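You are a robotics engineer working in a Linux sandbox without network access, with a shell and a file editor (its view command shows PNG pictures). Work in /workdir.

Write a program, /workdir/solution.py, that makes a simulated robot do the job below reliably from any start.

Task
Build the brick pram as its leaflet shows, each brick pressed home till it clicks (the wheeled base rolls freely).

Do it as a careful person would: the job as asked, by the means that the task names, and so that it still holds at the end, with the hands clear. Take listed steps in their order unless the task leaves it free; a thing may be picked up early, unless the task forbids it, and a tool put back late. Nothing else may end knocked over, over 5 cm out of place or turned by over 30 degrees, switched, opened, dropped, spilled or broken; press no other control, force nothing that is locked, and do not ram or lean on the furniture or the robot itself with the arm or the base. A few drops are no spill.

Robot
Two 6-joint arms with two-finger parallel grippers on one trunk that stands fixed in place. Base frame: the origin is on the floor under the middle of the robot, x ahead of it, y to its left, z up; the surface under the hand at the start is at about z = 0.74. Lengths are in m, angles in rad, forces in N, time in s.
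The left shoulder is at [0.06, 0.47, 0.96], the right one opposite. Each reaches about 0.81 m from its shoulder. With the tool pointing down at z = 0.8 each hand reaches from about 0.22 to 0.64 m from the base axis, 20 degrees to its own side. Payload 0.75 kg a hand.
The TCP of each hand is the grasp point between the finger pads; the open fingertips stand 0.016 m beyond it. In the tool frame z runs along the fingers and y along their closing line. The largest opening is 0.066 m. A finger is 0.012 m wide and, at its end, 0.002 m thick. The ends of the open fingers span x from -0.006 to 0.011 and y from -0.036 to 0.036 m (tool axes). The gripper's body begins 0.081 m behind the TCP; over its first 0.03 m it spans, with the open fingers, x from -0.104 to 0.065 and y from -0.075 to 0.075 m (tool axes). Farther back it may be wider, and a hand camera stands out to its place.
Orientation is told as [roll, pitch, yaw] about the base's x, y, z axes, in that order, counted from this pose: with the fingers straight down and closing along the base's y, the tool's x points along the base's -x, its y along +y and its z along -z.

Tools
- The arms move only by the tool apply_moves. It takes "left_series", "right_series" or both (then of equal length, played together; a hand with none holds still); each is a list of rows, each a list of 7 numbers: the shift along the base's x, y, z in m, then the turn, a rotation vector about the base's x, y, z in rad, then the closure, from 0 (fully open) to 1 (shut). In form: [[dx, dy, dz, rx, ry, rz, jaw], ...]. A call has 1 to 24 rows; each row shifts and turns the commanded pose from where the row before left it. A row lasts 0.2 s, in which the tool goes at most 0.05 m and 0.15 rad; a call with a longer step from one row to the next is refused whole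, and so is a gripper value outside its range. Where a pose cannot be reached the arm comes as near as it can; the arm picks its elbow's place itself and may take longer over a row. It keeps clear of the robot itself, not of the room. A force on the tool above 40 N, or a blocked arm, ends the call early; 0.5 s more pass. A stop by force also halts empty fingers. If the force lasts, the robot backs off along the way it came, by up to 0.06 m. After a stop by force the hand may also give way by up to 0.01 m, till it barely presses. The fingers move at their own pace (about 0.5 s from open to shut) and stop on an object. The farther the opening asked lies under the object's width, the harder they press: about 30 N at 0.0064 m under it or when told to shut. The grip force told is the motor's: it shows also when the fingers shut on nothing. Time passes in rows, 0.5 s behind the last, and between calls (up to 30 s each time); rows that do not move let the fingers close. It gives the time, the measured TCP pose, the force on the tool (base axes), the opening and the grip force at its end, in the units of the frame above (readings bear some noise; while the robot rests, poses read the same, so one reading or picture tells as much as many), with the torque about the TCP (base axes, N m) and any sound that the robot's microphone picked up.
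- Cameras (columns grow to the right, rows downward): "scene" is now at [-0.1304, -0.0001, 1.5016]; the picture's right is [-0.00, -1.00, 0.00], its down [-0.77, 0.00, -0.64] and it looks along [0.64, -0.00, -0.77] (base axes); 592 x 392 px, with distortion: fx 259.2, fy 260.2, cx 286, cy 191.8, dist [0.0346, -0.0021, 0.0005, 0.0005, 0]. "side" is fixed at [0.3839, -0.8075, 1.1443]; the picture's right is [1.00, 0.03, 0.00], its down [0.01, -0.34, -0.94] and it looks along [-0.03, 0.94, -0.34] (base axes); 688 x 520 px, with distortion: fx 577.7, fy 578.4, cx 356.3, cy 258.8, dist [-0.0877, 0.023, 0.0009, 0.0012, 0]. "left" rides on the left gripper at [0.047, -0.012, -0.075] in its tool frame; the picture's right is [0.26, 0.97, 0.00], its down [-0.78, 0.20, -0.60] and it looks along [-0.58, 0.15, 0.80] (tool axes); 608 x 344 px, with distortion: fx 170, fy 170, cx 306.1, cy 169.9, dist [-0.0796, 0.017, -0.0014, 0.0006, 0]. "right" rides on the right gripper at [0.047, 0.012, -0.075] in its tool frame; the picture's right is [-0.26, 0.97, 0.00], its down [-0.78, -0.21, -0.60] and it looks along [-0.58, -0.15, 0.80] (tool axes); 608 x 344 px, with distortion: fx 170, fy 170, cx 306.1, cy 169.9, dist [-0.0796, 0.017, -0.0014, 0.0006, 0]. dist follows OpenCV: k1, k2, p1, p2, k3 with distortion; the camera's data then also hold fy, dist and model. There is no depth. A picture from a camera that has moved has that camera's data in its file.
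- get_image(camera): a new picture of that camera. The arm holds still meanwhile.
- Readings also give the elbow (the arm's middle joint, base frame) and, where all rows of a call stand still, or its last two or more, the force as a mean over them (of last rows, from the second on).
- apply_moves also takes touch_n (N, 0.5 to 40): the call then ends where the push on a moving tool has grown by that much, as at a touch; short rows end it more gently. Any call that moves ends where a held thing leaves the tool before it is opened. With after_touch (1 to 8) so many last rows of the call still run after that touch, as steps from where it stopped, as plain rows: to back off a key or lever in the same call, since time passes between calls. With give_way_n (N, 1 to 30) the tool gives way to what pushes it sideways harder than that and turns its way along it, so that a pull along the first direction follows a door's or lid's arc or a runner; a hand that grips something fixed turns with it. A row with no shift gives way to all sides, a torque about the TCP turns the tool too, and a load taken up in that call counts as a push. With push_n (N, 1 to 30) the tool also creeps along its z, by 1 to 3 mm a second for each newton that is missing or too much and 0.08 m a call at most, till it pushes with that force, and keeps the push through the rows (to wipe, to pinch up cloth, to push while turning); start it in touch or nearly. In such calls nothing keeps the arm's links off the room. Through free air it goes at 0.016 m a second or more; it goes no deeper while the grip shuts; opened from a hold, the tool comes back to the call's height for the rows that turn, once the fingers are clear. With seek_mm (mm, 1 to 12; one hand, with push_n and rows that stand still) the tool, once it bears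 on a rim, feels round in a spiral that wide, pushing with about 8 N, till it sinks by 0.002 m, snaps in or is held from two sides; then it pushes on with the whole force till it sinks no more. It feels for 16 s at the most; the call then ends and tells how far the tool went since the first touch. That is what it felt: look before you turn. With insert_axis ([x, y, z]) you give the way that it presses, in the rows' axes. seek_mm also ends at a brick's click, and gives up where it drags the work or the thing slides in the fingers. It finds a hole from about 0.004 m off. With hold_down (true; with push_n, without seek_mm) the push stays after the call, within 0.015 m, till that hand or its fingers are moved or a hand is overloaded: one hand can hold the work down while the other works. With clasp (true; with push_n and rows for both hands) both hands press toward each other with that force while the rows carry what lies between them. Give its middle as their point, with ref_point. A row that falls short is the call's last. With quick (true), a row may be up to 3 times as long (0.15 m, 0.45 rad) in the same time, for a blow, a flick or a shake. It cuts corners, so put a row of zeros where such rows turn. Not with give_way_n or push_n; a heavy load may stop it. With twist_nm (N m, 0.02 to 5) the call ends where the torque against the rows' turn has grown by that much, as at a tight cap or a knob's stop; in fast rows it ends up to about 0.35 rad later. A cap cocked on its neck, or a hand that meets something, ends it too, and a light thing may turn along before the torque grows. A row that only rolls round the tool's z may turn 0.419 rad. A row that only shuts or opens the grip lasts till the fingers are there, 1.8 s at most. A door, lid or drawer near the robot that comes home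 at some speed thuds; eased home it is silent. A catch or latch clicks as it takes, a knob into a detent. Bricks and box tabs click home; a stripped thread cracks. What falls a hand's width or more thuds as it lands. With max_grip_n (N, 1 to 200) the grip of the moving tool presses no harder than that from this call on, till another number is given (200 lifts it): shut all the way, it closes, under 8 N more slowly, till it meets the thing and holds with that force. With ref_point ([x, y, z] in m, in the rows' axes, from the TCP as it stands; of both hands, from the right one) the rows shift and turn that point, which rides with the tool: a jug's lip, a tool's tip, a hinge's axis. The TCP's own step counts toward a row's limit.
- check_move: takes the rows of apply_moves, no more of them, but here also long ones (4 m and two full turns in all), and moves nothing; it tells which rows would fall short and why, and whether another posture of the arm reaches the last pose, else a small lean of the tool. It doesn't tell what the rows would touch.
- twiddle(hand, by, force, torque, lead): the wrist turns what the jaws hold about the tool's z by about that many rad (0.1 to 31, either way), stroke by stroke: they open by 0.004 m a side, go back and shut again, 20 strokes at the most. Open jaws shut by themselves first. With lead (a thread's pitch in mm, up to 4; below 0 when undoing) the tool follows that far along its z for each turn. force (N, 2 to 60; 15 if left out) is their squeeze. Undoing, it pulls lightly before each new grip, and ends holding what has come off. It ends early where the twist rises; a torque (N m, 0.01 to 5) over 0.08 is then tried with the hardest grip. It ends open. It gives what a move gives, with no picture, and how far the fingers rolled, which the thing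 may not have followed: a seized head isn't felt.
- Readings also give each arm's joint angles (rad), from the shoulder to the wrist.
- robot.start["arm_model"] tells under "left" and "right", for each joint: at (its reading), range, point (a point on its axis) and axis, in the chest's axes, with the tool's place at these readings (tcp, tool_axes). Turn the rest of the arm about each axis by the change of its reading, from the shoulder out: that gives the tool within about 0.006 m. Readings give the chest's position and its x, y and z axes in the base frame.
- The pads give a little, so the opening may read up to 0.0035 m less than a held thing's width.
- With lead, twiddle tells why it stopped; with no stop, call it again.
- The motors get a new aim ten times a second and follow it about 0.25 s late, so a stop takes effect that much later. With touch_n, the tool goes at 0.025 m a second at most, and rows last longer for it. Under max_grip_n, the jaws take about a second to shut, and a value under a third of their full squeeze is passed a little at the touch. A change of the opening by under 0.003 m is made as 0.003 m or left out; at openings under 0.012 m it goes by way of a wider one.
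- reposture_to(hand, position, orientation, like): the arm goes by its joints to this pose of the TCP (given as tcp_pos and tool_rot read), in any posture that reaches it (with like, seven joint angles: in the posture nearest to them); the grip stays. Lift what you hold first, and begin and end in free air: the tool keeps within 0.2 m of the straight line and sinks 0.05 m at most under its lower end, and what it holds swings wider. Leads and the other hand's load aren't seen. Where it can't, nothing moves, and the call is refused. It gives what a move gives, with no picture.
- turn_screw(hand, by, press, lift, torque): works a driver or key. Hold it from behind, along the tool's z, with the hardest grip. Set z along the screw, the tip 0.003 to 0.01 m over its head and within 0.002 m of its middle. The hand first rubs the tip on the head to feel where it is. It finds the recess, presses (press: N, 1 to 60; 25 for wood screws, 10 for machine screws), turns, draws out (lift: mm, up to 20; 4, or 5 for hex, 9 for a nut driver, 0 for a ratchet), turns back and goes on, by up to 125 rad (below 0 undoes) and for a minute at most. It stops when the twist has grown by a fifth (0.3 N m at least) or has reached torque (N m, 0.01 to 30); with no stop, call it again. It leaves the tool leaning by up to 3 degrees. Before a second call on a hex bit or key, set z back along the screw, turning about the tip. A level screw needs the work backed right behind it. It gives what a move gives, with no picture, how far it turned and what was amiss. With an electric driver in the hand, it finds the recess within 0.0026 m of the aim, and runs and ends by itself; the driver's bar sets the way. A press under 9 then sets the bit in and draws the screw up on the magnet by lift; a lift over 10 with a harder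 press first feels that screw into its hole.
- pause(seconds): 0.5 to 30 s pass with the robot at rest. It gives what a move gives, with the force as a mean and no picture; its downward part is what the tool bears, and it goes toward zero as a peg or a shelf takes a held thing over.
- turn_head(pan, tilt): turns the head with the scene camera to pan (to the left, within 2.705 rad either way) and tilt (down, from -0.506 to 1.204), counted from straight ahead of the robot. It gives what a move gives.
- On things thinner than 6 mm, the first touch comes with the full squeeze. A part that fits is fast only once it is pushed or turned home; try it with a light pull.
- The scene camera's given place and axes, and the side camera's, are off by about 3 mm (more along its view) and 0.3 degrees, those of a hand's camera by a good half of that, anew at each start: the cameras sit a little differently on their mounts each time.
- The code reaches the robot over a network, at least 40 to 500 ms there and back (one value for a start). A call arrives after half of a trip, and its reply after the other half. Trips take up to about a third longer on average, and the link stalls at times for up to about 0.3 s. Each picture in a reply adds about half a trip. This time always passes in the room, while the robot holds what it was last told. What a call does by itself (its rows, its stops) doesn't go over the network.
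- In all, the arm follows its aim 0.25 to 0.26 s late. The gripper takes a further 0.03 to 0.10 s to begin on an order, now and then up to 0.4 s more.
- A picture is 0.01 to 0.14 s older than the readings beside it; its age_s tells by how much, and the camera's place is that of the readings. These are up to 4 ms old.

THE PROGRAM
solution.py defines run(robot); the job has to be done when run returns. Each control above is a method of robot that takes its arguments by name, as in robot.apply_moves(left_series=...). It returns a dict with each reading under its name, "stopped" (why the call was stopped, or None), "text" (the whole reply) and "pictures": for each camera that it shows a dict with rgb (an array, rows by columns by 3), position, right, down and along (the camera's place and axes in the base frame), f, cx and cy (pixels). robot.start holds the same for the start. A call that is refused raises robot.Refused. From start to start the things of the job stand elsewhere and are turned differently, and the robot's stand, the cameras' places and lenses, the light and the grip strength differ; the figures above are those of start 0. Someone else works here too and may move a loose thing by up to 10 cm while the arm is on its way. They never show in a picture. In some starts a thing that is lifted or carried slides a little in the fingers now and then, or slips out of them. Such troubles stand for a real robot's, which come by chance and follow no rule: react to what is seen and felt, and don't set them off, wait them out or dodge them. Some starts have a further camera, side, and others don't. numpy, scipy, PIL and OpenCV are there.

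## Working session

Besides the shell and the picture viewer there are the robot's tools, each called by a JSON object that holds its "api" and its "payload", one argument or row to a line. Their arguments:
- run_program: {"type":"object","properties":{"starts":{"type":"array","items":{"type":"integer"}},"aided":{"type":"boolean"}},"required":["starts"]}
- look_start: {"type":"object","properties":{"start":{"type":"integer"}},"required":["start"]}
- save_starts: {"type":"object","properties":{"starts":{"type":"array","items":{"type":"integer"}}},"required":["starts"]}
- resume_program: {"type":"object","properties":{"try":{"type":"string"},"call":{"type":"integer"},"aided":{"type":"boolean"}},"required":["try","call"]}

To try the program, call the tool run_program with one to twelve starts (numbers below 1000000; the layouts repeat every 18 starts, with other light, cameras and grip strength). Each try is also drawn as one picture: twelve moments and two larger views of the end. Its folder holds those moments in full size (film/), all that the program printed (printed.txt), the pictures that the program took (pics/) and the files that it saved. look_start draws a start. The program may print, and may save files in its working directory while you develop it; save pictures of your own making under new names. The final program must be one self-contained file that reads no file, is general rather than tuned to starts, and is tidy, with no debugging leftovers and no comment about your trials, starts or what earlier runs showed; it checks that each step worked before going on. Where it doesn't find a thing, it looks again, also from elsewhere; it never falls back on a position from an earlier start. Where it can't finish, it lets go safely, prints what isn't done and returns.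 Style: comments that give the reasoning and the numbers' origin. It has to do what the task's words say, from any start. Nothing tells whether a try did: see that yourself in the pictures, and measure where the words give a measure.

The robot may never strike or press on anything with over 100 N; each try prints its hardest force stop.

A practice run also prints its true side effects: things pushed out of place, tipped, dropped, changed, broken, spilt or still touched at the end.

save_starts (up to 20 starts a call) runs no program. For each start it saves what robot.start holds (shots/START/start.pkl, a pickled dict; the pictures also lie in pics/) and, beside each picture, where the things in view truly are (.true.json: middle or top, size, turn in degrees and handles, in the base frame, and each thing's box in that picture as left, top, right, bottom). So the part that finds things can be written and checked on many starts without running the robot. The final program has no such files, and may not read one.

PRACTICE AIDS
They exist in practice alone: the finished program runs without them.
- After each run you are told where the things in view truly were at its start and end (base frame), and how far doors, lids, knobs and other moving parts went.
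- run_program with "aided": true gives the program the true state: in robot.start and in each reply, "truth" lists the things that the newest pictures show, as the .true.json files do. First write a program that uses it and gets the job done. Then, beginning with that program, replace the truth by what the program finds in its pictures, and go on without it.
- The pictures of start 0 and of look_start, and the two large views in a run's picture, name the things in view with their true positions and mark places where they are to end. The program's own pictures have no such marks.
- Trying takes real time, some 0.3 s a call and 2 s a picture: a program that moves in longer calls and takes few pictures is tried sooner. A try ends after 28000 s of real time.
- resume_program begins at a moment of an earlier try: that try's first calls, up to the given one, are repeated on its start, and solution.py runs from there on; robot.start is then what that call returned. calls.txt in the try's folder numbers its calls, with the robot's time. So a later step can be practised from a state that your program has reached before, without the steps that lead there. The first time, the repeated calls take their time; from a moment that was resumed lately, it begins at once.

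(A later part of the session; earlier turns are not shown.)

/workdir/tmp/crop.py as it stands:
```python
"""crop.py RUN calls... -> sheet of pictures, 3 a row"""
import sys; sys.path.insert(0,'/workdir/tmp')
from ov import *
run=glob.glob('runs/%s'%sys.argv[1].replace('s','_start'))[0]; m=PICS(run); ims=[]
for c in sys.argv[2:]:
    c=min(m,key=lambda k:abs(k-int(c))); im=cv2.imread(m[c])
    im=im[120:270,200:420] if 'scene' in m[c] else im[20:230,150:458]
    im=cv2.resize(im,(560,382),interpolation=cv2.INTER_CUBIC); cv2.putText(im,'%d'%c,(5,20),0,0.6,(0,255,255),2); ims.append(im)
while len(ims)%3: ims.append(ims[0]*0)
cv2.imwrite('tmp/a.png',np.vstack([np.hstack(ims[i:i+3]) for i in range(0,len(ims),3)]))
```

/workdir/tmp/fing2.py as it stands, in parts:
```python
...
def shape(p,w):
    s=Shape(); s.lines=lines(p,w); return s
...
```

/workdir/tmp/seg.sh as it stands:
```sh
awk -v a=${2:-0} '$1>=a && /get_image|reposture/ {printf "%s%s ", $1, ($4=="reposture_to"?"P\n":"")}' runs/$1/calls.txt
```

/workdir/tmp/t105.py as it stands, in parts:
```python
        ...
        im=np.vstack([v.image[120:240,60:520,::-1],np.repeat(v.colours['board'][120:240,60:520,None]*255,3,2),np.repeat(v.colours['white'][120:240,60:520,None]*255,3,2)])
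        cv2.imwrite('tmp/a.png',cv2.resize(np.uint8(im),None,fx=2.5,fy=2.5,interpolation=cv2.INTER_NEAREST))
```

{"api": "run_program", "payload": {
  "starts": [119,120,121,104,105,106,108,109,110,111]
}}

```text
start 119: the program ran to its end; ended at 1287 s after 990 calls; force stops 0; side effects: none; picture: runs/049_start119/film.png
truly, at the start (base frame, m): dark grey wheeled base middle [0.56, -0.03, 0.767], turned 0.0 degrees; blue two-by-four brick middle [0.537, -0.336, 0.761], turned 108.0 degrees; white two-by-four brick middle [0.477, 0.192, 0.761], turned 91.0 degrees; blue two-by-four brick middle [0.541, 0.162, 0.761], turned 93.0 degrees; white two-by-two brick middle [0.543, 0.31, 0.761], turned 94.0 degrees; pink two-by-two building plate middle [0.546, 0.243, 0.754], turned 86.0 degrees; blue one-by-four brick middle [0.42, -0.298, 0.761], turned 87.0 degrees; blue one-by-four brick middle [0.419, -0.202, 0.761], turned 91.0 degrees; red two-by-four brick middle [0.546, -0.198, 0.761], turned 91.0 degrees; red two-by-four brick middle [0.48, 0.291, 0.761], turned 91.0 degrees; red two-by-four sloped brick middle [0.478, -0.201, 0.761], turned 2.0 degrees; yellow round brick middle [0.423, 0.32, 0.761], turned -91.0 degrees; yellow round brick middle [0.52, -0.273, 0.761], turned 121.0 degrees; yellow one-by-four brick middle [0.419, 0.142, 0.761], turned 90.0 degrees; black one-by-four building plate middle [0.421, 0.244, 0.754], turned -92.0 degrees; toy wheel middle [0.527, 0.01, 0.763], turned to 0.0 degrees (shut 0.0, open 360.0)
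truly, at the end (base frame, m): dark grey wheeled base middle [0.443, -0.001, 0.767], turned -3.0 degrees; blue two-by-four brick middle [0.475, -0.003, 0.793], turned 87.0 degrees; white two-by-four brick middle [0.443, -0.001, 0.793], turned 87.0 degrees; blue two-by-four brick middle [0.411, 0.0, 0.793], turned 87.0 degrees; white two-by-two brick middle [0.443, -0.001, 0.812], turned 87.0 degrees; pink two-by-two building plate middle [0.475, -0.003, 0.805], turned 87.0 degrees; blue one-by-four brick middle [0.46, 0.022, 0.812], turned -3.0 degrees; blue one-by-four brick middle [0.458, -0.026, 0.812], turned 177.0 degrees; red two-by-four brick middle [0.411, 0.0, 0.831], turned 87.0 degrees; red two-by-four brick middle [0.411, 0.0, 0.812], turned 87.0 degrees; red two-by-four sloped brick middle [0.411, 0.0, 0.85], turned 177.0 degrees; yellow round brick middle [0.484, 0.021, 0.831], turned -73.0 degrees; yellow round brick middle [0.482, -0.027, 0.831], turned 143.0 degrees; yellow one-by-four brick middle [0.483, -0.003, 0.85], turned 87.0 degrees; black one-by-four building plate middle [0.483, -0.003, 0.863], turned -93.0 degrees
truly, parts that move: toy wheel turns from 0 (shut) to 360 (open) degrees: 0 at the start, -172.8 to 18.8 on the way, -168.7 at the end
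Fitted the blue 2x4 of step 2.
Fitted the white 2x4 of step 2.
Fitted the blue 2x4 of step 2.
Fitted the pink 2x2 plate of step 3.
Fitted the white 2x2 of step 3.
Fitted the blue 1x4 of step 4.
Fitted the blue 1x4 of step 4.
Fitted the red 2x4 of step 5.
Fitted the red 2x4 of step 6.
Fitted the red slope of step 7.
Fitted the yellow round of step 8.
Fitted the yellow round of step 8.
Setback at the yellow 1x4 of step 9: it is no longer where it was.
Fitted the yellow 1x4 of step 9.
Fitted the black 1x4 plate of step 10.
The pram is built.

start 120: the program ran to its end; ended at 1262 s after 991 calls; force stops 0; side effects: none; picture: runs/049_start120/film.png
truly, at the start (base frame, m): dark grey wheeled base middle [0.51, 0.02, 0.767], turned 0.0 degrees; blue two-by-four brick middle [0.483, -0.321, 0.761], turned -153.0 degrees; white two-by-four brick middle [0.427, 0.242, 0.761], turned 91.0 degrees; blue two-by-four brick middle [0.491, 0.212, 0.761], turned 93.0 degrees; white two-by-two brick middle [0.493, 0.36, 0.761], turned 94.0 degrees; pink two-by-two building plate middle [0.496, 0.293, 0.754], turned 86.0 degrees; blue one-by-four brick middle [0.37, -0.248, 0.761], turned 87.0 degrees; blue one-by-four brick middle [0.369, -0.152, 0.761], turned 91.0 degrees; red two-by-four brick middle [0.496, -0.148, 0.761], turned 91.0 degrees; red two-by-four brick middle [0.43, 0.341, 0.761], turned 91.0 degrees; red two-by-four sloped brick middle [0.428, -0.151, 0.761], turned 2.0 degrees; yellow round brick middle [0.373, 0.37, 0.761], turned -91.0 degrees; yellow round brick middle [0.41, -0.432, 0.752], turned 158.0 degrees; yellow one-by-four brick middle [0.369, 0.192, 0.761], turned 90.0 degrees; black one-by-four building plate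 middle [0.371, 0.294, 0.754], turned -92.0 degrees; toy wheel middle [0.477, 0.06, 0.763], turned to 0.0 degrees (shut 0.0, open 360.0)
truly, at the end (base frame, m): dark grey wheeled base middle [0.412, 0.078, 0.767], turned -1.0 degrees; blue two-by-four brick middle [0.38, 0.079, 0.793], turned -91.0 degrees; white two-by-four brick middle [0.412, 0.078, 0.793], turned 89.0 degrees; blue two-by-four brick middle [0.444, 0.078, 0.793], turned 89.0 degrees; white two-by-two brick middle [0.412, 0.078, 0.812], turned 89.0 degrees; pink two-by-two building plate middle [0.444, 0.078, 0.805], turned 89.0 degrees; blue one-by-four brick middle [0.428, 0.102, 0.812], turned 179.0 degrees; blue one-by-four brick middle [0.427, 0.054, 0.812], turned -1.0 degrees; red two-by-four brick middle [0.38, 0.079, 0.812], turned 89.0 degrees; red two-by-four brick middle [0.38, 0.079, 0.831], turned 89.0 degrees; red two-by-four sloped brick middle [0.38, 0.079, 0.85], turned 179.0 degrees; yellow round brick middle [0.452, 0.101, 0.831], turned -101.0 degrees; yellow round brick middle [0.451, 0.053, 0.831], turned 173.0 degrees; yellow one-by-four brick middle [0.452, 0.077, 0.85], turned 89.0 degrees; black one-by-four building plate middle [0.452, 0.078, 0.863], turned -91.0 degrees
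truly, parts that move: toy wheel turns from 0 (shut) to 360 (open) degrees: 0 at the start, -162.3 to 66.5 on the way, -123.9 at the end
Fitted the blue 2x4 of step 2.
Fitted the white 2x4 of step 2.
Fitted the blue 2x4 of step 2.
Fitted the pink 2x2 plate of step 3.
Fitted the white 2x2 of step 3.
Fitted the blue 1x4 of step 4.
Fitted the blue 1x4 of step 4.
Fitted the red 2x4 of step 5.
Fitted the red 2x4 of step 6.
Fitted the red slope of step 7.
Fitted the yellow round of step 8.
Fitted the yellow round of step 8.
Fitted the yellow 1x4 of step 9.
Fitted the black 1x4 plate of step 10.
The pram is built.

start 121: the program ran to its end; ended at 1546 s after 1196 calls; force stops 0; side effects: none; picture: runs/049_start121/film.png
truly, at the start (base frame, m): dark grey wheeled base middle [0.46, -0.13, 0.767], turned 0.0 degrees; blue two-by-four brick middle [0.398, -0.481, 0.761], turned 78.0 degrees; white two-by-four brick middle [0.377, 0.092, 0.761], turned 91.0 degrees; blue two-by-four brick middle [0.441, 0.062, 0.761], turned 93.0 degrees; white two-by-two brick middle [0.443, 0.21, 0.761], turned 94.0 degrees; pink two-by-two building plate middle [0.446, 0.143, 0.754], turned 86.0 degrees; blue one-by-four brick middle [0.32, -0.398, 0.761], turned 87.0 degrees; blue one-by-four brick middle [0.319, -0.302, 0.761], turned 91.0 degrees; red two-by-four brick middle [0.446, -0.298, 0.761], turned 91.0 degrees; red two-by-four brick middle [0.38, 0.191, 0.761], turned 91.0 degrees; red two-by-four sloped brick middle [0.378, -0.301, 0.761], turned 2.0 degrees; yellow round brick middle [0.323, 0.22, 0.761], turned -91.0 degrees; yellow round brick middle [0.367, -0.574, 0.752], turned -89.0 degrees; yellow one-by-four brick middle [0.319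, 0.042, 0.761], turned 90.0 degrees; black one-by-four building plate middle [0.321, 0.144, 0.754], turned -92.0 degrees; toy wheel middle [0.427, -0.09, 0.763], turned to 0.0 degrees (shut 0.0, open 360.0)
truly, at the end (base frame, m): dark grey wheeled base middle [0.407, -0.001, 0.767], turned -2.0 degrees; blue two-by-four brick middle [0.439, -0.002, 0.793], turned 89.0 degrees; white two-by-four brick middle [0.407, -0.001, 0.793], turned 88.0 degrees; blue two-by-four brick middle [0.375, -0.001, 0.793], turned 88.0 degrees; white two-by-two brick middle [0.407, -0.001, 0.812], turned 88.0 degrees; pink two-by-two building plate middle [0.439, -0.002, 0.806], turned -1.0 degrees; blue one-by-four brick middle [0.424, 0.022, 0.812], turned -2.0 degrees; blue one-by-four brick middle [0.423, -0.026, 0.812], turned -2.0 degrees; red two-by-four brick middle [0.375, -0.001, 0.812], turned 88.0 degrees; red two-by-four brick middle [0.375, -0.001, 0.831], turned 88.0 degrees; red two-by-four sloped brick middle [0.376, -0.001, 0.85], turned 178.0 degrees; yellow round brick middle [0.448, 0.021, 0.831], turned -84.0 degrees; yellow round brick middle [0.447, -0.027, 0.831], turned -94.0 degrees; yellow one-by-four brick middle [0.447, -0.003, 0.85], turned 88.0 degrees; black one-by-four building plate middle [0.447, -0.002, 0.863], turned -92.0 degrees
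truly, parts that move: toy wheel turns from 0 (shut) to 360 (open) degrees: 0 at the start, -86.2 to 354.2 on the way, 326.8 at the end
Fitted the blue 2x4 of step 2.
Fitted the white 2x4 of step 2.
Fitted the blue 2x4 of step 2.
Setback at the pink 2x2 plate of step 3: the fingers do not get down beside it.
Fitted the pink 2x2 plate of step 3.
Fitted the white 2x2 of step 3.
Fitted the blue 1x4 of step 4.
Fitted the blue 1x4 of step 4.
Fitted the red 2x4 of step 5.
Fitted the red 2x4 of step 6.
Fitted the red slope of step 7.
Fitted the yellow round of step 8.
Fitted the yellow round of step 8.
Fitted the yellow 1x4 of step 9.
Fitted the black 1x4 plate of step 10.
The pram is built.

start 104: the program ran to its end; ended at 1382 s after 1060 calls; force stops 0; side effects: none; picture: runs/049_start104/film.png
truly, at the start (base frame, m): dark grey wheeled base middle [0.51, -0.027, 0.767], turned 0.0 degrees; blue two-by-four brick middle [0.43, -0.394, 0.761], turned -173.0 degrees; white two-by-four brick middle [0.426, 0.194, 0.761], turned 91.0 degrees; blue two-by-four brick middle [0.49, 0.165, 0.761], turned 93.0 degrees; white two-by-two brick middle [0.491, 0.313, 0.761], turned 94.0 degrees; pink two-by-two building plate middle [0.495, 0.246, 0.754], turned 86.0 degrees; blue one-by-four brick middle [0.507, -0.271, 0.761], turned 148.0 degrees; blue one-by-four brick middle [0.37, -0.2, 0.761], turned 91.0 degrees; red two-by-four brick middle [0.498, -0.195, 0.761], turned 92.0 degrees; red two-by-four brick middle [0.428, 0.293, 0.761], turned 92.0 degrees; red two-by-four sloped brick middle [0.43, -0.199, 0.761], turned 2.0 degrees; yellow round brick middle [0.371, 0.322, 0.761], turned -91.0 degrees; yellow round brick middle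 [0.453, -0.479, 0.752], turned 21.0 degrees; yellow one-by-four brick middle [0.368, 0.144, 0.761], turned 91.0 degrees; black one-by-four building plate middle [0.37, 0.246, 0.754], turned -91.0 degrees; toy wheel middle [0.477, 0.013, 0.763], turned to 0.0 degrees (shut 0.0, open 360.0)
truly, at the end (base frame, m): dark grey wheeled base middle [0.402, 0.003, 0.767], turned -6.0 degrees; blue two-by-four brick middle [0.37, 0.006, 0.793], turned -96.0 degrees; white two-by-four brick middle [0.402, 0.003, 0.793], turned 84.0 degrees; blue two-by-four brick middle [0.434, 0.0, 0.793], turned 84.0 degrees; white two-by-two brick middle [0.402, 0.003, 0.812], turned 84.0 degrees; pink two-by-two building plate middle [0.434, 0.0, 0.805], turned 84.0 degrees; blue one-by-four brick middle [0.42, 0.025, 0.812], turned 174.0 degrees; blue one-by-four brick middle [0.415, -0.022, 0.812], turned -6.0 degrees; red two-by-four brick middle [0.37, 0.006, 0.812], turned 84.0 degrees; red two-by-four brick middle [0.37, 0.006, 0.831], turned 84.0 degrees; red two-by-four sloped brick middle [0.37, 0.006, 0.85], turned 174.0 degrees; yellow round brick middle [0.444, 0.023, 0.831], turned -76.0 degrees; yellow round brick middle [0.439, -0.025, 0.831], turned 19.0 degrees; yellow one-by-four brick middle [0.442, -0.001, 0.85], turned 84.0 degrees; black one-by-four building plate middle [0.442, -0.001, 0.863], turned -96.0 degrees
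truly, parts that move: toy wheel turns from 0 (shut) to 360 (open) degrees: 0 at the start, -131.2 to 128.1 on the way, 28.6 at the end
Fitted the blue 2x4 of step 2.
Fitted the white 2x4 of step 2.
Fitted the blue 2x4 of step 2.
Fitted the pink 2x2 plate of step 3.
Fitted the white 2x2 of step 3.
Fitted the blue 1x4 of step 4.
Fitted the blue 1x4 of step 4.
Fitted the red 2x4 of step 5.
Fitted the red 2x4 of step 6.
Fitted the red slope of step 7.
Fitted the yellow round of step 8.
Fitted the yellow round of step 8.
Fitted the yellow 1x4 of step 9.
Fitted the black 1x4 plate of step 10.
The pram is built.

start 105: the program ran to its end; ended at 1487 s after 1222 calls; force stops 0; side effects: none; picture: runs/049_start105/film.png
truly, at the start (base frame, m): dark grey wheeled base middle [0.453, 0.053, 0.767], turned 0.0 degrees; blue two-by-four brick middle [0.412, -0.259, 0.761], turned 132.0 degrees; white two-by-four brick middle [0.369, 0.275, 0.761], turned 91.0 degrees; blue two-by-four brick middle [0.433, 0.245, 0.761], turned 93.0 degrees; white two-by-two brick middle [0.435, 0.393, 0.761], turned 94.0 degrees; pink two-by-two building plate middle [0.438, 0.326, 0.754], turned 86.0 degrees; blue one-by-four brick middle [0.31, -0.179, 0.761], turned -13.0 degrees; blue one-by-four brick middle [0.312, -0.12, 0.761], turned 91.0 degrees; red two-by-four brick middle [0.44, -0.115, 0.761], turned 92.0 degrees; red two-by-four brick middle [0.371, 0.373, 0.761], turned 91.0 degrees; red two-by-four sloped brick middle [0.371, -0.119, 0.761], turned 2.0 degrees; yellow round brick middle [0.315, 0.402, 0.761], turned -91.0 degrees; yellow round brick middle [0.308, -0.319, 0.761], turned -52.0 degrees; yellow one-by-four brick middle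 [0.311, 0.225, 0.761], turned 91.0 degrees; black one-by-four building plate middle [0.313, 0.326, 0.754], turned -92.0 degrees; toy wheel middle [0.42, 0.013, 0.763], turned to 0.0 degrees (shut 0.0, open 360.0)
truly, at the end (base frame, m): dark grey wheeled base middle [0.374, -0.003, 0.767], turned 1.0 degrees; blue two-by-four brick middle [0.342, -0.003, 0.793], turned -89.0 degrees; white two-by-four brick middle [0.374, -0.003, 0.793], turned 91.0 degrees; blue two-by-four brick middle [0.406, -0.003, 0.793], turned 91.0 degrees; white two-by-two brick middle [0.374, -0.003, 0.812], turned -179.0 degrees; pink two-by-two building plate middle [0.406, -0.003, 0.806], turned 91.0 degrees; blue one-by-four brick middle [0.39, 0.021, 0.812], turned 1.0 degrees; blue one-by-four brick middle [0.39, -0.027, 0.812], turned 1.0 degrees; red two-by-four brick middle [0.342, -0.003, 0.812], turned 91.0 degrees; red two-by-four brick middle [0.342, -0.003, 0.831], turned 91.0 degrees; red two-by-four sloped brick middle [0.342, -0.003, 0.85], turned -179.0 degrees; yellow round brick middle [0.414, 0.022, 0.831], turned -101.0 degrees; yellow round brick middle [0.412, -0.027, 0.833], turned -57.0 degrees; yellow one-by-four brick middle [0.403, -0.002, 0.852], turned 91.0 degrees; black one-by-four building plate middle [0.313, 0.326, 0.754], turned -92.0 degrees
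truly, parts that move: toy wheel turns from 0 (shut) to 360 (open) degrees: 0 at the start, -135 to 87.6 on the way, 86.3 at the end
Fitted the blue 2x4 of step 2.
Fitted the white 2x4 of step 2.
Fitted the blue 2x4 of step 2.
Fitted the pink 2x2 plate of step 3.
Setback at the white 2x2 of step 3: it is not where it was.
Fitted the white 2x2 of step 3.
Fitted the blue 1x4 of step 4.
Fitted the blue 1x4 of step 4.
Fitted the red 2x4 of step 5.
Fitted the red 2x4 of step 6.
Fitted the red slope of step 7.
Fitted the yellow round of step 8.
Fitted the yellow round of step 8.
Setback at the yellow 1x4 of step 9: the brick is not in view or out of reach.
Setback at the yellow 1x4 of step 9: the brick is not in view or out of reach.
Not fitted: yellow 1x4 of step 9, black 1x4 plate of step 10

start 106: the program ran to its end; ended at 1135 s after 1002 calls; force stops 0; side effects: none; picture: runs/049_start106/film.png
truly, at the start (base frame, m): dark grey wheeled base middle [0.46, 0.07, 0.767], turned 0.0 degrees; blue two-by-four brick middle [0.342, -0.334, 0.757], turned -73.0 degrees; white two-by-four brick middle [0.377, 0.292, 0.761], turned 91.0 degrees; blue two-by-four brick middle [0.441, 0.262, 0.761], turned 93.0 degrees; white two-by-two brick middle [0.443, 0.41, 0.761], turned 94.0 degrees; pink two-by-two building plate middle [0.446, 0.343, 0.754], turned 86.0 degrees; blue one-by-four brick middle [0.32, -0.198, 0.761], turned 87.0 degrees; blue one-by-four brick middle [0.319, -0.102, 0.761], turned 91.0 degrees; red two-by-four brick middle [0.446, -0.098, 0.761], turned 91.0 degrees; red two-by-four brick middle [0.38, 0.391, 0.761], turned 91.0 degrees; red two-by-four sloped brick middle [0.378, -0.101, 0.761], turned 2.0 degrees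; yellow round brick middle [0.323, 0.42, 0.761], turned -91.0 degrees; yellow round brick middle [0.458, -0.164, 0.761], turned 166.0 degrees; yellow one-by-four brick middle [0.319, 0.242, 0.761], turned 90.0 degrees; black one-by-four building plate middle [0.321, 0.344, 0.754], turned -92.0 degrees; toy wheel middle [0.427, 0.11, 0.763], turned to 0.0 degrees (shut 0.0, open 360.0)
truly, at the end (base frame, m): dark grey wheeled base middle [0.366, -0.004, 0.767], turned 4.0 degrees; blue two-by-four brick middle [0.334, -0.006, 0.793], turned 94.0 degrees; white two-by-four brick middle [0.366, -0.004, 0.793], turned 94.0 degrees; blue two-by-four brick middle [0.398, -0.002, 0.793], turned 94.0 degrees; white two-by-two brick middle [0.366, -0.004, 0.812], turned 94.0 degrees; pink two-by-two building plate middle [0.398, -0.002, 0.805], turned 94.0 degrees; blue one-by-four brick middle [0.38, 0.021, 0.812], turned 4.0 degrees; blue one-by-four brick middle [0.384, -0.027, 0.812], turned 4.0 degrees; red two-by-four brick middle [0.334, -0.006, 0.812], turned 94.0 degrees; red two-by-four brick middle [0.334, -0.006, 0.831], turned 94.0 degrees; red two-by-four sloped brick middle [0.334, -0.006, 0.85], turned -176.0 degrees; yellow round brick middle [0.404, 0.023, 0.831], turned -113.0 degrees; yellow round brick middle [0.408, -0.025, 0.831], turned 178.0 degrees; yellow one-by-four brick middle [0.406, -0.001, 0.85], turned 94.0 degrees; black one-by-four building plate middle [0.406, -0.001, 0.863], turned -86.0 degrees
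truly, parts that move: toy wheel turns from 0 (shut) to 360 (open) degrees: 0 at the start, -223.1 to 51.1 on the way, -204.1 at the end
Fitted the blue 2x4 of step 2.
Fitted the white 2x4 of step 2.
Fitted the blue 2x4 of step 2.
Fitted the pink 2x2 plate of step 3.
Fitted the white 2x2 of step 3.
Fitted the blue 1x4 of step 4.
Fitted the blue 1x4 of step 4.
Fitted the red 2x4 of step 5.
Fitted the red 2x4 of step 6.
Fitted the red slope of step 7.
Fitted the yellow round of step 8.
Fitted the yellow round of step 8.
Fitted the yellow 1x4 of step 9.
Fitted the black 1x4 plate of step 10.
The pram is built.

start 108: the program ran to its end; ended at 1223 s after 1011 calls; force stops 0; side effects: none; picture: runs/049_start108/film.png
truly, at the start (base frame, m): dark grey wheeled base middle [0.416, 0.023, 0.767], turned 2.0 degrees; blue two-by-four brick middle [0.403, -0.299, 0.761], turned 98.0 degrees; white two-by-four brick middle [0.327, 0.243, 0.761], turned 92.0 degrees; blue two-by-four brick middle [0.391, 0.215, 0.761], turned 94.0 degrees; white two-by-two brick middle [0.389, 0.363, 0.761], turned 95.0 degrees; pink two-by-two building plate middle [0.394, 0.296, 0.754], turned 87.0 degrees; blue one-by-four brick middle [0.423, -0.217, 0.761], turned 138.0 degrees; blue one-by-four brick middle [0.279, -0.152, 0.761], turned 92.0 degrees; red two-by-four brick middle [0.406, -0.145, 0.761], turned 93.0 degrees; red two-by-four brick middle [0.326, 0.342, 0.761], turned 93.0 degrees; red two-by-four sloped brick middle [0.338, -0.15, 0.761], turned 3.0 degrees; yellow round brick middle [0.269, 0.369, 0.761], turned -90.0 degrees; yellow round brick middle [0.276, -0.222, 0.761], turned 115.0 degrees; yellow one-by-four brick middle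 [0.27, 0.192, 0.761], turned 92.0 degrees; black one-by-four building plate middle [0.269, 0.293, 0.754], turned -90.0 degrees; toy wheel middle [0.384, -0.018, 0.763], turned to 0.0 degrees (shut 0.0, open 360.0)
truly, at the end (base frame, m): dark grey wheeled base middle [0.404, -0.016, 0.767], turned 0.0 degrees; blue two-by-four brick middle [0.372, -0.016, 0.793], turned -90.0 degrees; white two-by-four brick middle [0.404, -0.016, 0.793], turned -90.0 degrees; blue two-by-four brick middle [0.436, -0.016, 0.793], turned 90.0 degrees; white two-by-two brick middle [0.404, -0.016, 0.812], turned 90.0 degrees; pink two-by-two building plate middle [0.436, -0.016, 0.805], turned 90.0 degrees; blue one-by-four brick middle [0.42, -0.04, 0.812], turned 180.0 degrees; blue one-by-four brick middle [0.42, 0.008, 0.812], turned 180.0 degrees; red two-by-four brick middle [0.372, -0.016, 0.812], turned 90.0 degrees; red two-by-four brick middle [0.372, -0.016, 0.831], turned 90.0 degrees; red two-by-four sloped brick middle [0.372, -0.016, 0.85], turned 180.0 degrees; yellow round brick middle [0.444, 0.008, 0.831], turned -77.0 degrees; yellow round brick middle [0.444, -0.04, 0.831], turned 90.0 degrees; yellow one-by-four brick middle [0.444, -0.016, 0.85], turned 90.0 degrees; black one-by-four building plate middle [0.444, -0.016, 0.863], turned -90.0 degrees
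truly, parts that move: toy wheel turns from 0 (shut) to 360 (open) degrees: 0 at the start, -110.8 to 99.1 on the way, 46.1 at the end
Fitted the blue 2x4 of step 2.
Fitted the white 2x4 of step 2.
Fitted the blue 2x4 of step 2.
Fitted the pink 2x2 plate of step 3.
Fitted the white 2x2 of step 3.
Fitted the blue 1x4 of step 4.
Fitted the blue 1x4 of step 4.
Fitted the red 2x4 of step 5.
Fitted the red 2x4 of step 6.
Fitted the red slope of step 7.
Fitted the yellow round of step 8.
Fitted the yellow round of step 8.
Fitted the yellow 1x4 of step 9.
Fitted the black 1x4 plate of step 10.
The pram is built.

start 109: the program ran to its end; ended at 1584 s after 1108 calls; force stops 0; side effects: none; picture: runs/049_start109/film.png
truly, at the start (base frame, m): dark grey wheeled base middle [0.458, -0.028, 0.767], turned 1.0 degrees; blue two-by-four brick middle [0.407, -0.316, 0.761], turned 146.0 degrees; white two-by-four brick middle [0.371, 0.193, 0.761], turned 92.0 degrees; blue two-by-four brick middle [0.436, 0.164, 0.761], turned 94.0 degrees; white two-by-two brick middle [0.436, 0.312, 0.761], turned 94.0 degrees; pink two-by-two building plate middle [0.44, 0.245, 0.754], turned 87.0 degrees; blue one-by-four brick middle [0.321, -0.298, 0.761], turned 88.0 degrees; blue one-by-four brick middle [0.319, -0.202, 0.761], turned 92.0 degrees; red two-by-four brick middle [0.446, -0.196, 0.761], turned 92.0 degrees; red two-by-four brick middle [0.372, 0.292, 0.761], turned 92.0 degrees; red two-by-four sloped brick middle [0.378, -0.2, 0.761], turned 2.0 degrees; yellow round brick middle [0.315, 0.32, 0.761], turned -90.0 degrees; yellow round brick middle [0.321, -0.371, 0.761], turned 93.0 degrees; yellow one-by-four brick middle [0.314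, 0.142, 0.761], turned 91.0 degrees; black one-by-four building plate middle [0.315, 0.244, 0.754], turned -91.0 degrees; toy wheel middle [0.424, 0.012, 0.763], turned to 0.0 degrees (shut 0.0, open 360.0)
truly, at the end (base frame, m): dark grey wheeled base middle [0.344, -0.01, 0.767], turned -1.0 degrees; blue two-by-four brick middle [0.312, -0.01, 0.793], turned 89.0 degrees; white two-by-four brick middle [0.344, -0.01, 0.793], turned 89.0 degrees; blue two-by-four brick middle [0.376, -0.011, 0.793], turned 89.0 degrees; white two-by-two brick middle [0.344, -0.01, 0.812], turned 89.0 degrees; pink two-by-two building plate middle [0.376, -0.011, 0.806], turned 89.0 degrees; blue one-by-four brick middle [0.36, 0.013, 0.812], turned -1.0 degrees; blue one-by-four brick middle [0.36, -0.035, 0.812], turned 179.0 degrees; red two-by-four brick middle [0.312, -0.01, 0.812], turned 89.0 degrees; red two-by-four brick middle [0.312, -0.01, 0.831], turned 89.0 degrees; red two-by-four sloped brick middle [0.312, -0.01, 0.85], turned 179.0 degrees; yellow round brick middle [0.384, 0.013, 0.831], turned -87.0 degrees; yellow round brick middle [0.384, -0.035, 0.831], turned 32.0 degrees; yellow one-by-four brick middle [0.384, -0.011, 0.85], turned 89.0 degrees; black one-by-four building plate middle [0.384, -0.011, 0.863], turned -91.0 degrees
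truly, parts that move: toy wheel turns from 0 (shut) to 360 (open) degrees: 0 at the start, -160.3 to 66.2 on the way, -145.4 at the end
Fitted the blue 2x4 of step 2.
Fitted the white 2x4 of step 2.
Fitted the blue 2x4 of step 2.
Fitted the pink 2x2 plate of step 3.
Fitted the white 2x2 of step 3.
Fitted the blue 1x4 of step 4.
Fitted the blue 1x4 of step 4.
Fitted the red 2x4 of step 5.
Fitted the red 2x4 of step 6.
Fitted the red slope of step 7.
Fitted the yellow round of step 8.
Setback at the yellow round of step 8: the brick does not go onto its studs.
Fitted the yellow round of step 8.
Setback at the yellow round of step 8: the brick does not go onto its studs.
Fitted the yellow round of step 8.
Fitted the yellow round of step 8.
Fitted the yellow 1x4 of step 9.
Fitted the black 1x4 plate of step 10.
The pram is built.

start 110: the program ran to its end; ended at 1199 s after 979 calls; force stops 0; side effects: none; picture: runs/049_start110/film.png
truly, at the start (base frame, m): dark grey wheeled base middle [0.51, 0.02, 0.767], turned 0.0 degrees; blue two-by-four brick middle [0.447, -0.36, 0.761], turned -143.0 degrees; white two-by-four brick middle [0.427, 0.242, 0.761], turned 91.0 degrees; blue two-by-four brick middle [0.491, 0.212, 0.761], turned 93.0 degrees; white two-by-two brick middle [0.493, 0.36, 0.761], turned 94.0 degrees; pink two-by-two building plate middle [0.496, 0.293, 0.754], turned 86.0 degrees; blue one-by-four brick middle [0.365, -0.273, 0.761], turned -79.0 degrees; blue one-by-four brick middle [0.369, -0.152, 0.761], turned 91.0 degrees; red two-by-four brick middle [0.496, -0.148, 0.761], turned 91.0 degrees; red two-by-four brick middle [0.43, 0.341, 0.761], turned 91.0 degrees; red two-by-four sloped brick middle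 [0.428, -0.151, 0.761], turned 2.0 degrees; yellow round brick middle [0.373, 0.37, 0.761], turned -91.0 degrees; yellow round brick middle [0.383, -0.349, 0.761], turned 42.0 degrees; yellow one-by-four brick middle [0.369, 0.192, 0.761], turned 90.0 degrees; black one-by-four building plate middle [0.371, 0.294, 0.754], turned -92.0 degrees; toy wheel middle [0.477, 0.06, 0.763], turned to 0.0 degrees (shut 0.0, open 360.0)
truly, at the end (base frame, m): dark grey wheeled base middle [0.41, -0.005, 0.767], turned -5.0 degrees; blue two-by-four brick middle [0.379, -0.002, 0.793], turned -95.0 degrees; white two-by-four brick middle [0.41, -0.005, 0.793], turned 85.0 degrees; blue two-by-four brick middle [0.442, -0.008, 0.793], turned 85.0 degrees; white two-by-two brick middle [0.41, -0.005, 0.812], turned 85.0 degrees; pink two-by-two building plate middle [0.442, -0.008, 0.806], turned 85.0 degrees; blue one-by-four brick middle [0.424, -0.031, 0.812], turned 175.0 degrees; blue one-by-four brick middle [0.429, 0.017, 0.812], turned 175.0 degrees; red two-by-four brick middle [0.379, -0.002, 0.812], turned 85.0 degrees; red two-by-four brick middle [0.379, -0.002, 0.831], turned 85.0 degrees; red two-by-four sloped brick middle [0.379, -0.002, 0.85], turned 175.0 degrees; yellow round brick middle [0.452, 0.015, 0.831], turned -77.0 degrees; yellow round brick middle [0.448, -0.033, 0.831], turned 27.0 degrees; yellow one-by-four brick middle [0.45, -0.009, 0.85], turned 85.0 degrees; black one-by-four building plate middle [0.45, -0.009, 0.863], turned -95.0 degrees
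truly, parts that move: toy wheel turns from 0 (shut) to 360 (open) degrees: 0 at the start, -74.5 to 84.6 on the way, -62.7 at the end
Fitted the blue 2x4 of step 2.
Fitted the white 2x4 of step 2.
Fitted the blue 2x4 of step 2.
Fitted the pink 2x2 plate of step 3.
Fitted the white 2x2 of step 3.
Setback at the blue 1x4 of step 4: from close by it is a blue 1x4 that lies otherwise.
Fitted the blue 1x4 of step 4.
Setback at the blue 1x4 of step 4: it is not where it was.
Fitted the blue 1x4 of step 4.
Fitted the red 2x4 of step 5.
Fitted the red 2x4 of step 6.
Fitted the red slope of step 7.
Fitted the yellow round of step 8.
Fitted the yellow round of step 8.
Fitted the yellow 1x4 of step 9.
Fitted the black 1x4 plate of step 10.
The pram is built.

start 111: the program ran to its end; ended at 1248 s after 1071 calls; force stops 0; side effects: none; picture: runs/049_start111/film.png
truly, at the start (base frame, m): dark grey wheeled base middle [0.46, -0.03, 0.767], turned 0.0 degrees; blue two-by-four brick middle [0.395, -0.309, 0.761], turned -29.0 degrees; white two-by-four brick middle [0.377, 0.192, 0.761], turned 91.0 degrees; blue two-by-four brick middle [0.441, 0.162, 0.761], turned 93.0 degrees; white two-by-two brick middle [0.443, 0.31, 0.761], turned 94.0 degrees; pink two-by-two building plate middle [0.446, 0.243, 0.754], turned 86.0 degrees; blue one-by-four brick middle [0.32, -0.298, 0.761], turned 87.0 degrees; blue one-by-four brick middle [0.319, -0.202, 0.761], turned 91.0 degrees; red two-by-four brick middle [0.446, -0.198, 0.761], turned 91.0 degrees; red two-by-four brick middle [0.38, 0.291, 0.761], turned 91.0 degrees; red two-by-four sloped brick middle [0.378, -0.201, 0.761], turned 2.0 degrees; yellow round brick middle [0.323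, 0.32, 0.761], turned -91.0 degrees; yellow round brick middle [0.484, -0.267, 0.761], turned 50.0 degrees; yellow one-by-four brick middle [0.319, 0.142, 0.761], turned 90.0 degrees; black one-by-four building plate middle [0.321, 0.244, 0.754], turned -92.0 degrees; toy wheel middle [0.427, -0.07, 0.763], turned to 0.0 degrees (shut 0.0, open 360.0)
truly, at the end (base frame, m): dark grey wheeled base middle [0.359, 0.0, 0.767], turned 2.0 degrees; blue two-by-four brick middle [0.327, -0.001, 0.793], turned -88.0 degrees; white two-by-four brick middle [0.359, 0.0, 0.793], turned 92.0 degrees; blue two-by-four brick middle [0.391, 0.001, 0.793], turned 92.0 degrees; white two-by-two brick middle [0.359, 0.0, 0.812], turned 92.0 degrees; pink two-by-two building plate middle [0.391, 0.001, 0.806], turned 92.0 degrees; blue one-by-four brick middle [0.375, 0.024, 0.812], turned 2.0 degrees; blue one-by-four brick middle [0.376, -0.024, 0.812], turned 2.0 degrees; red two-by-four brick middle [0.327, -0.001, 0.812], turned 92.0 degrees; red two-by-four brick middle [0.327, -0.001, 0.831], turned 92.0 degrees; red two-by-four sloped brick middle [0.328, -0.001, 0.85], turned -178.0 degrees; yellow round brick middle [0.399, 0.025, 0.831], turned -90.0 degrees; yellow round brick middle [0.4, -0.023, 0.831], turned 50.0 degrees; yellow one-by-four brick middle [0.399, 0.001, 0.85], turned 92.0 degrees; black one-by-four building plate middle [0.399, 0.001, 0.863], turned -88.0 degrees
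truly, parts that move: toy wheel turns from 0 (shut) to 360 (open) degrees: 0 at the start, -258.3 to 31.1 on the way, -234 at the end
Fitted the blue 2x4 of step 2.
Fitted the white 2x4 of step 2.
Fitted the blue 2x4 of step 2.
Fitted the pink 2x2 plate of step 3.
Fitted the white 2x2 of step 3.
Setback at the blue 1x4 of step 4: the fingers do not get over its ends.
Fitted the blue 1x4 of step 4.
Fitted the blue 1x4 of step 4.
Fitted the red 2x4 of step 5.
Fitted the red 2x4 of step 6.
Fitted the red slope of step 7.
Fitted the yellow round of step 8.
Fitted the yellow round of step 8.
Fitted the yellow 1x4 of step 9.
Fitted the black 1x4 plate of step 10.
The pram is built.
```

```bash
cd /workdir; cmp solution.py runs/049_start111/solution.py && echo "solution.py is the tested file"; grep -n -i "open(\|pickle\|truth\|start [0-9]\|trial\|debug" solution.py; sh tmp/seg.sh 049_start105 860; python3 - <<'E'
import cv2,glob,numpy as np
ims=[]
for s in (119,120,121,104,105,106,108,109,110,111):
    im=cv2.imread(sorted(glob.glob(f'runs/049_start{s}/film/*.png'))[-1]); h,w=im.shape[:2]
    im=cv2.resize(im[int(h*.22):int(h*.66),int(w*.2):int(w*.8)],(640,310),interpolation=cv2.INTER_CUBIC); cv2.putText(im,str(s),(5,25),0,0.8,(0,0,255),2); ims.append(im)
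cv2.imwrite('tmp/a.png',np.vstack([np.hstack(ims[i:i+2]) for i in range(0,10,2)]))
E
```

```text
solution.py is the tested file
864 869 871 873 875 877 879 885P
 886 889 892 904 906 909P
 910 914 916 921 923 925 927 940P
 941 943 945P
 946 948 950 952P
 954 956 958P
 961 963 968 973 975 977 980 993P
 994 996 998P
 999 1002 1004 1007 1009 1011 1013 1027P
 1028 1030 1032P
 1033 1035 1037 1039P
 1041 1043 1045P
 1046 1048 1051P
 1052 1054 1056 1058P
 1060 1062 1064P
 1067 1069 1071 1073 1075 1089P
 1090 1092 1094P
 1095 1098 1100 1103 1105 1107 1120P
 1121 1123 1125 1127P
 1128 1130 1132 1134P
 1136 1138 1140P
 1141 1143 1146P
 1147 1149 1151 1153P
 1155 1157 1159P
 1162 1164 1169 1172 1174 1176 1190P
 1191 1193 1195P
 1196 1199 1201 1204 1206 1208 1222P
 
```

View /workdir/tmp/a.png

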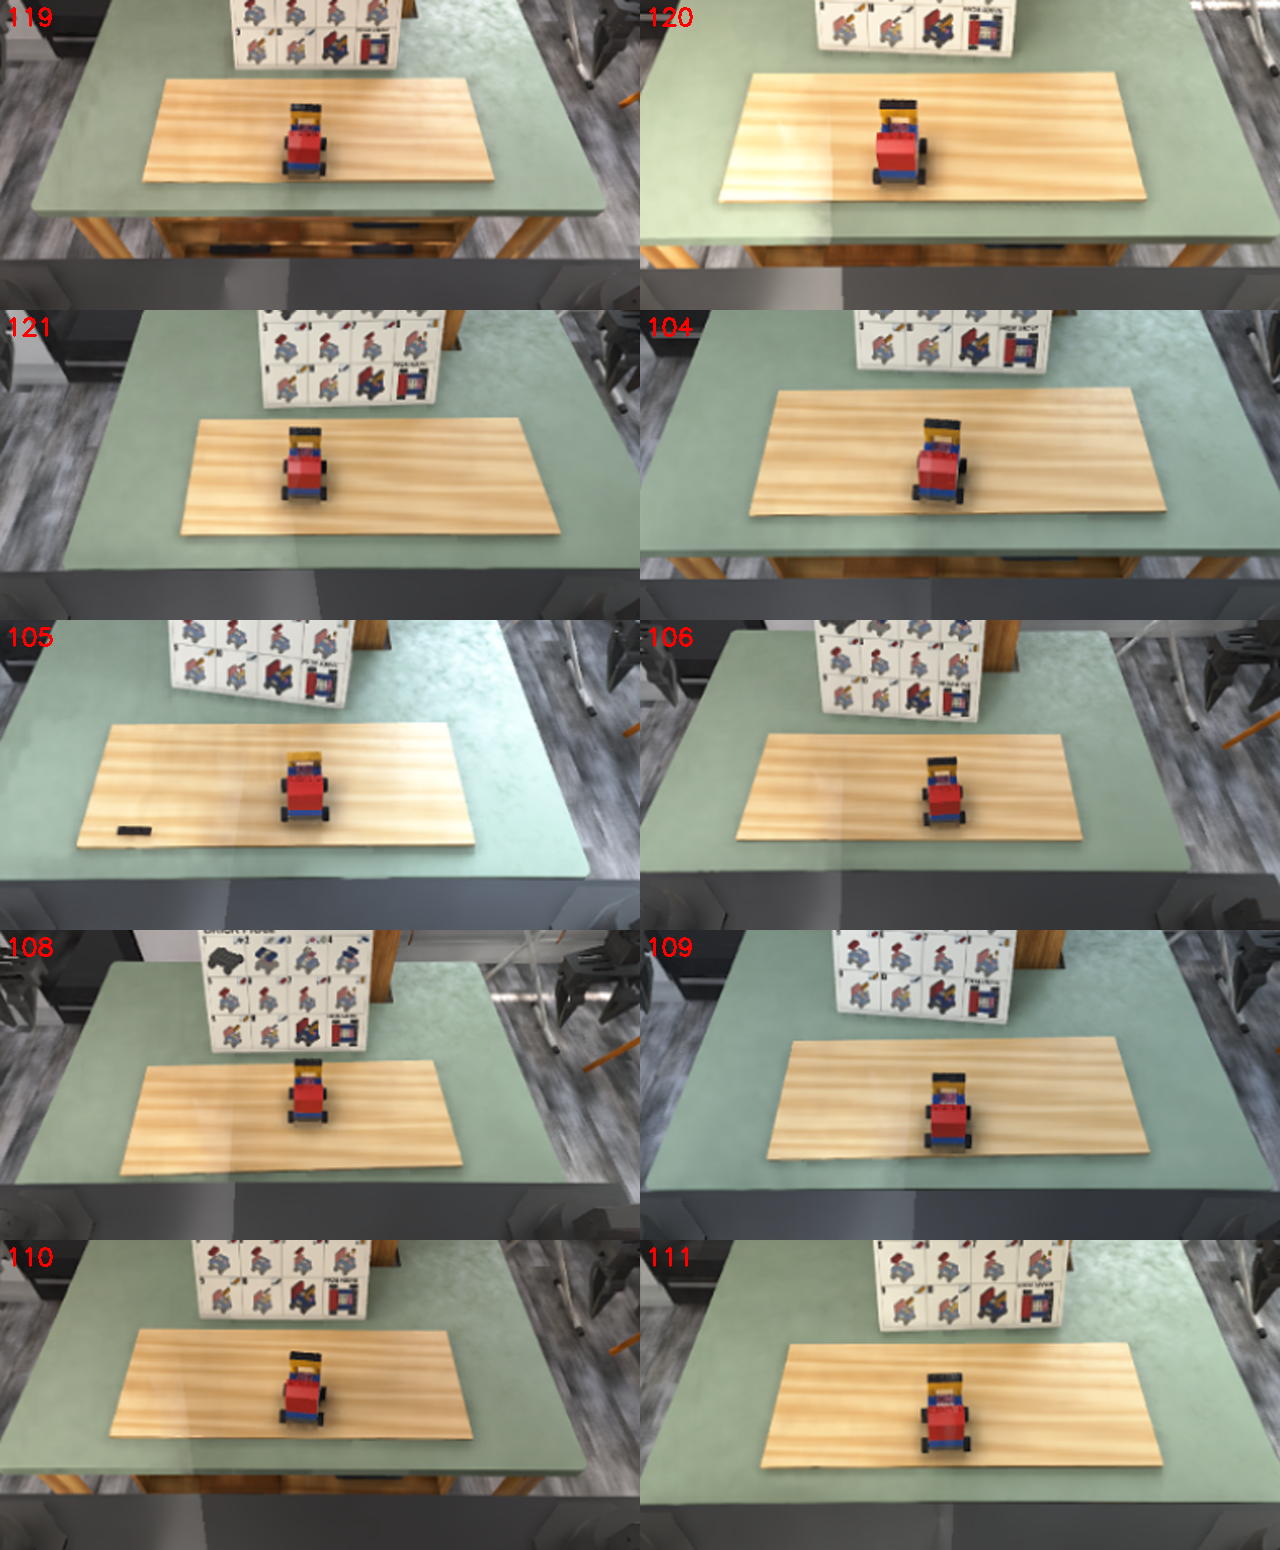

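```bash
cd /workdir; sh tmp/seg.sh 049_start105 740 | head -5; rm -f tmp/a.png; python3 tmp/crop.py 049s105 869 875 879 892 904 906 927 945 1195
```

```text
741 743 747 749 751 756 758 760 762 764 766 768 774P
 775 777 780 783 794 797P
 798 801 803 805 807 809 811 824P
 825 827 829 832 835 837 839 841 843 847 850 852 854 856 859 864 869 871 873 875 877 879 885P
 886 889 892 904 906 909P
```

View /workdir/tmp/a.png

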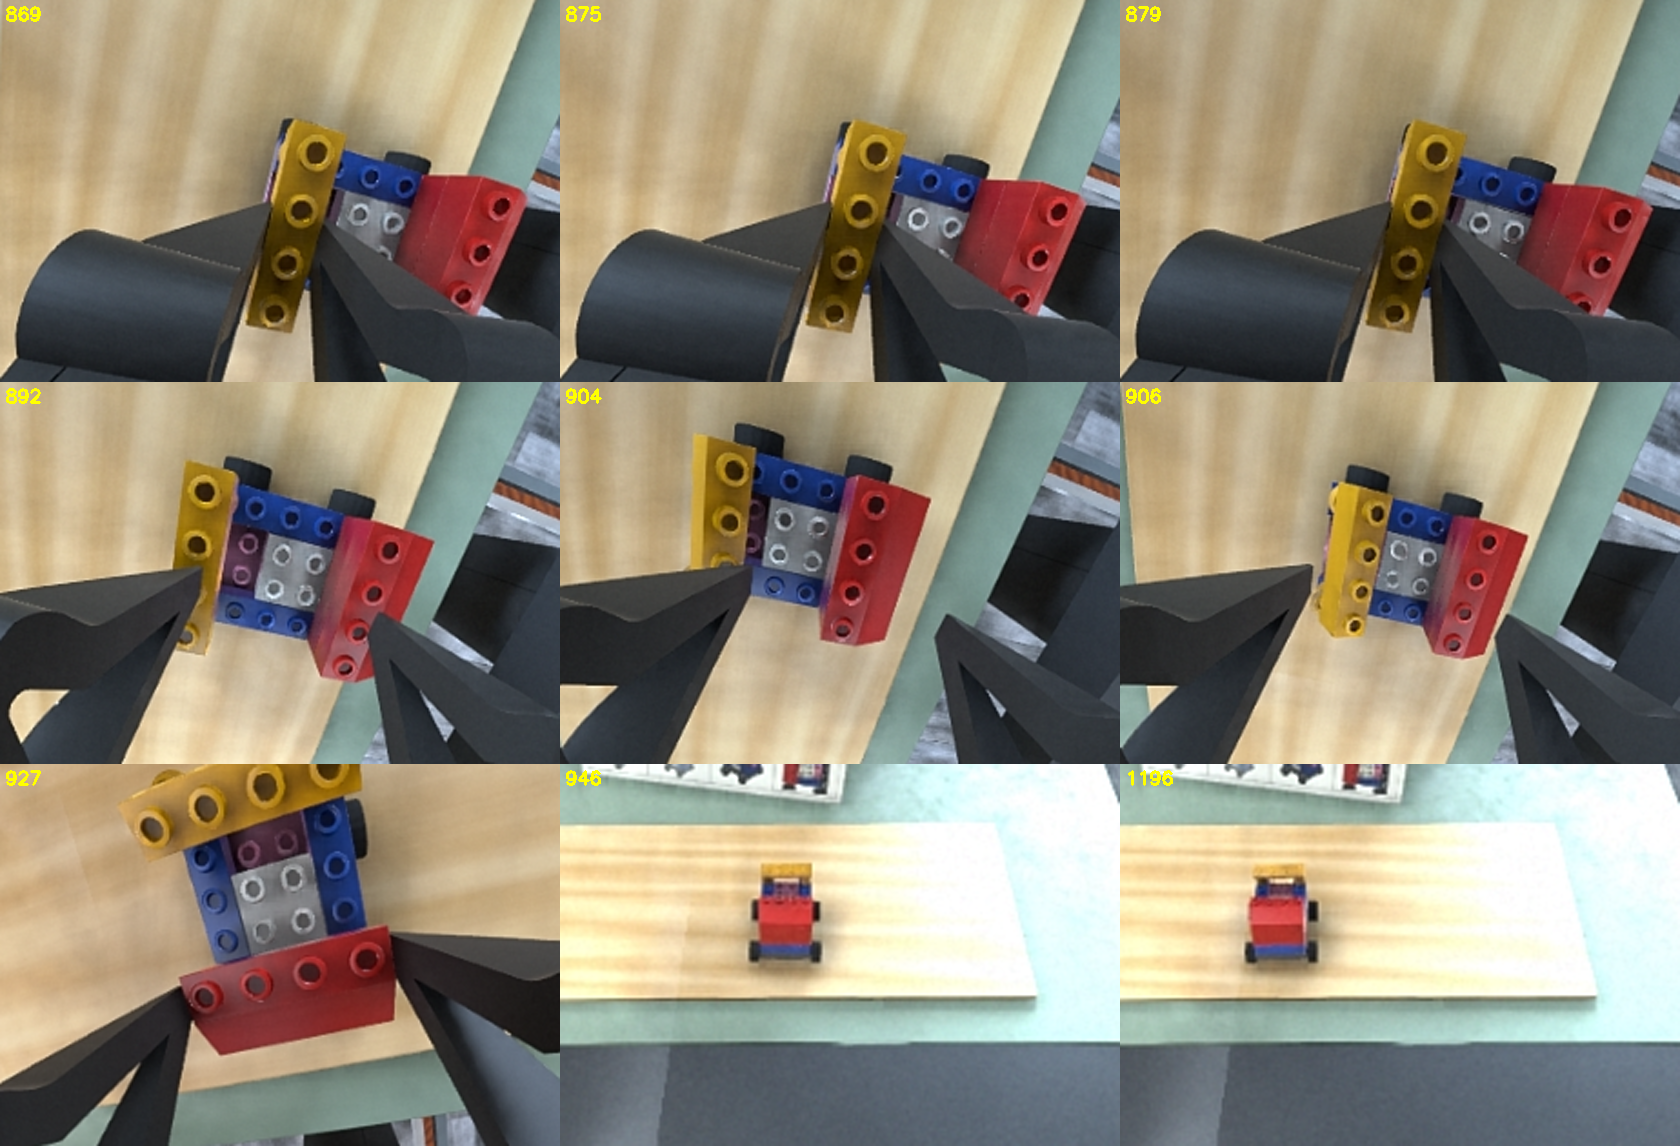

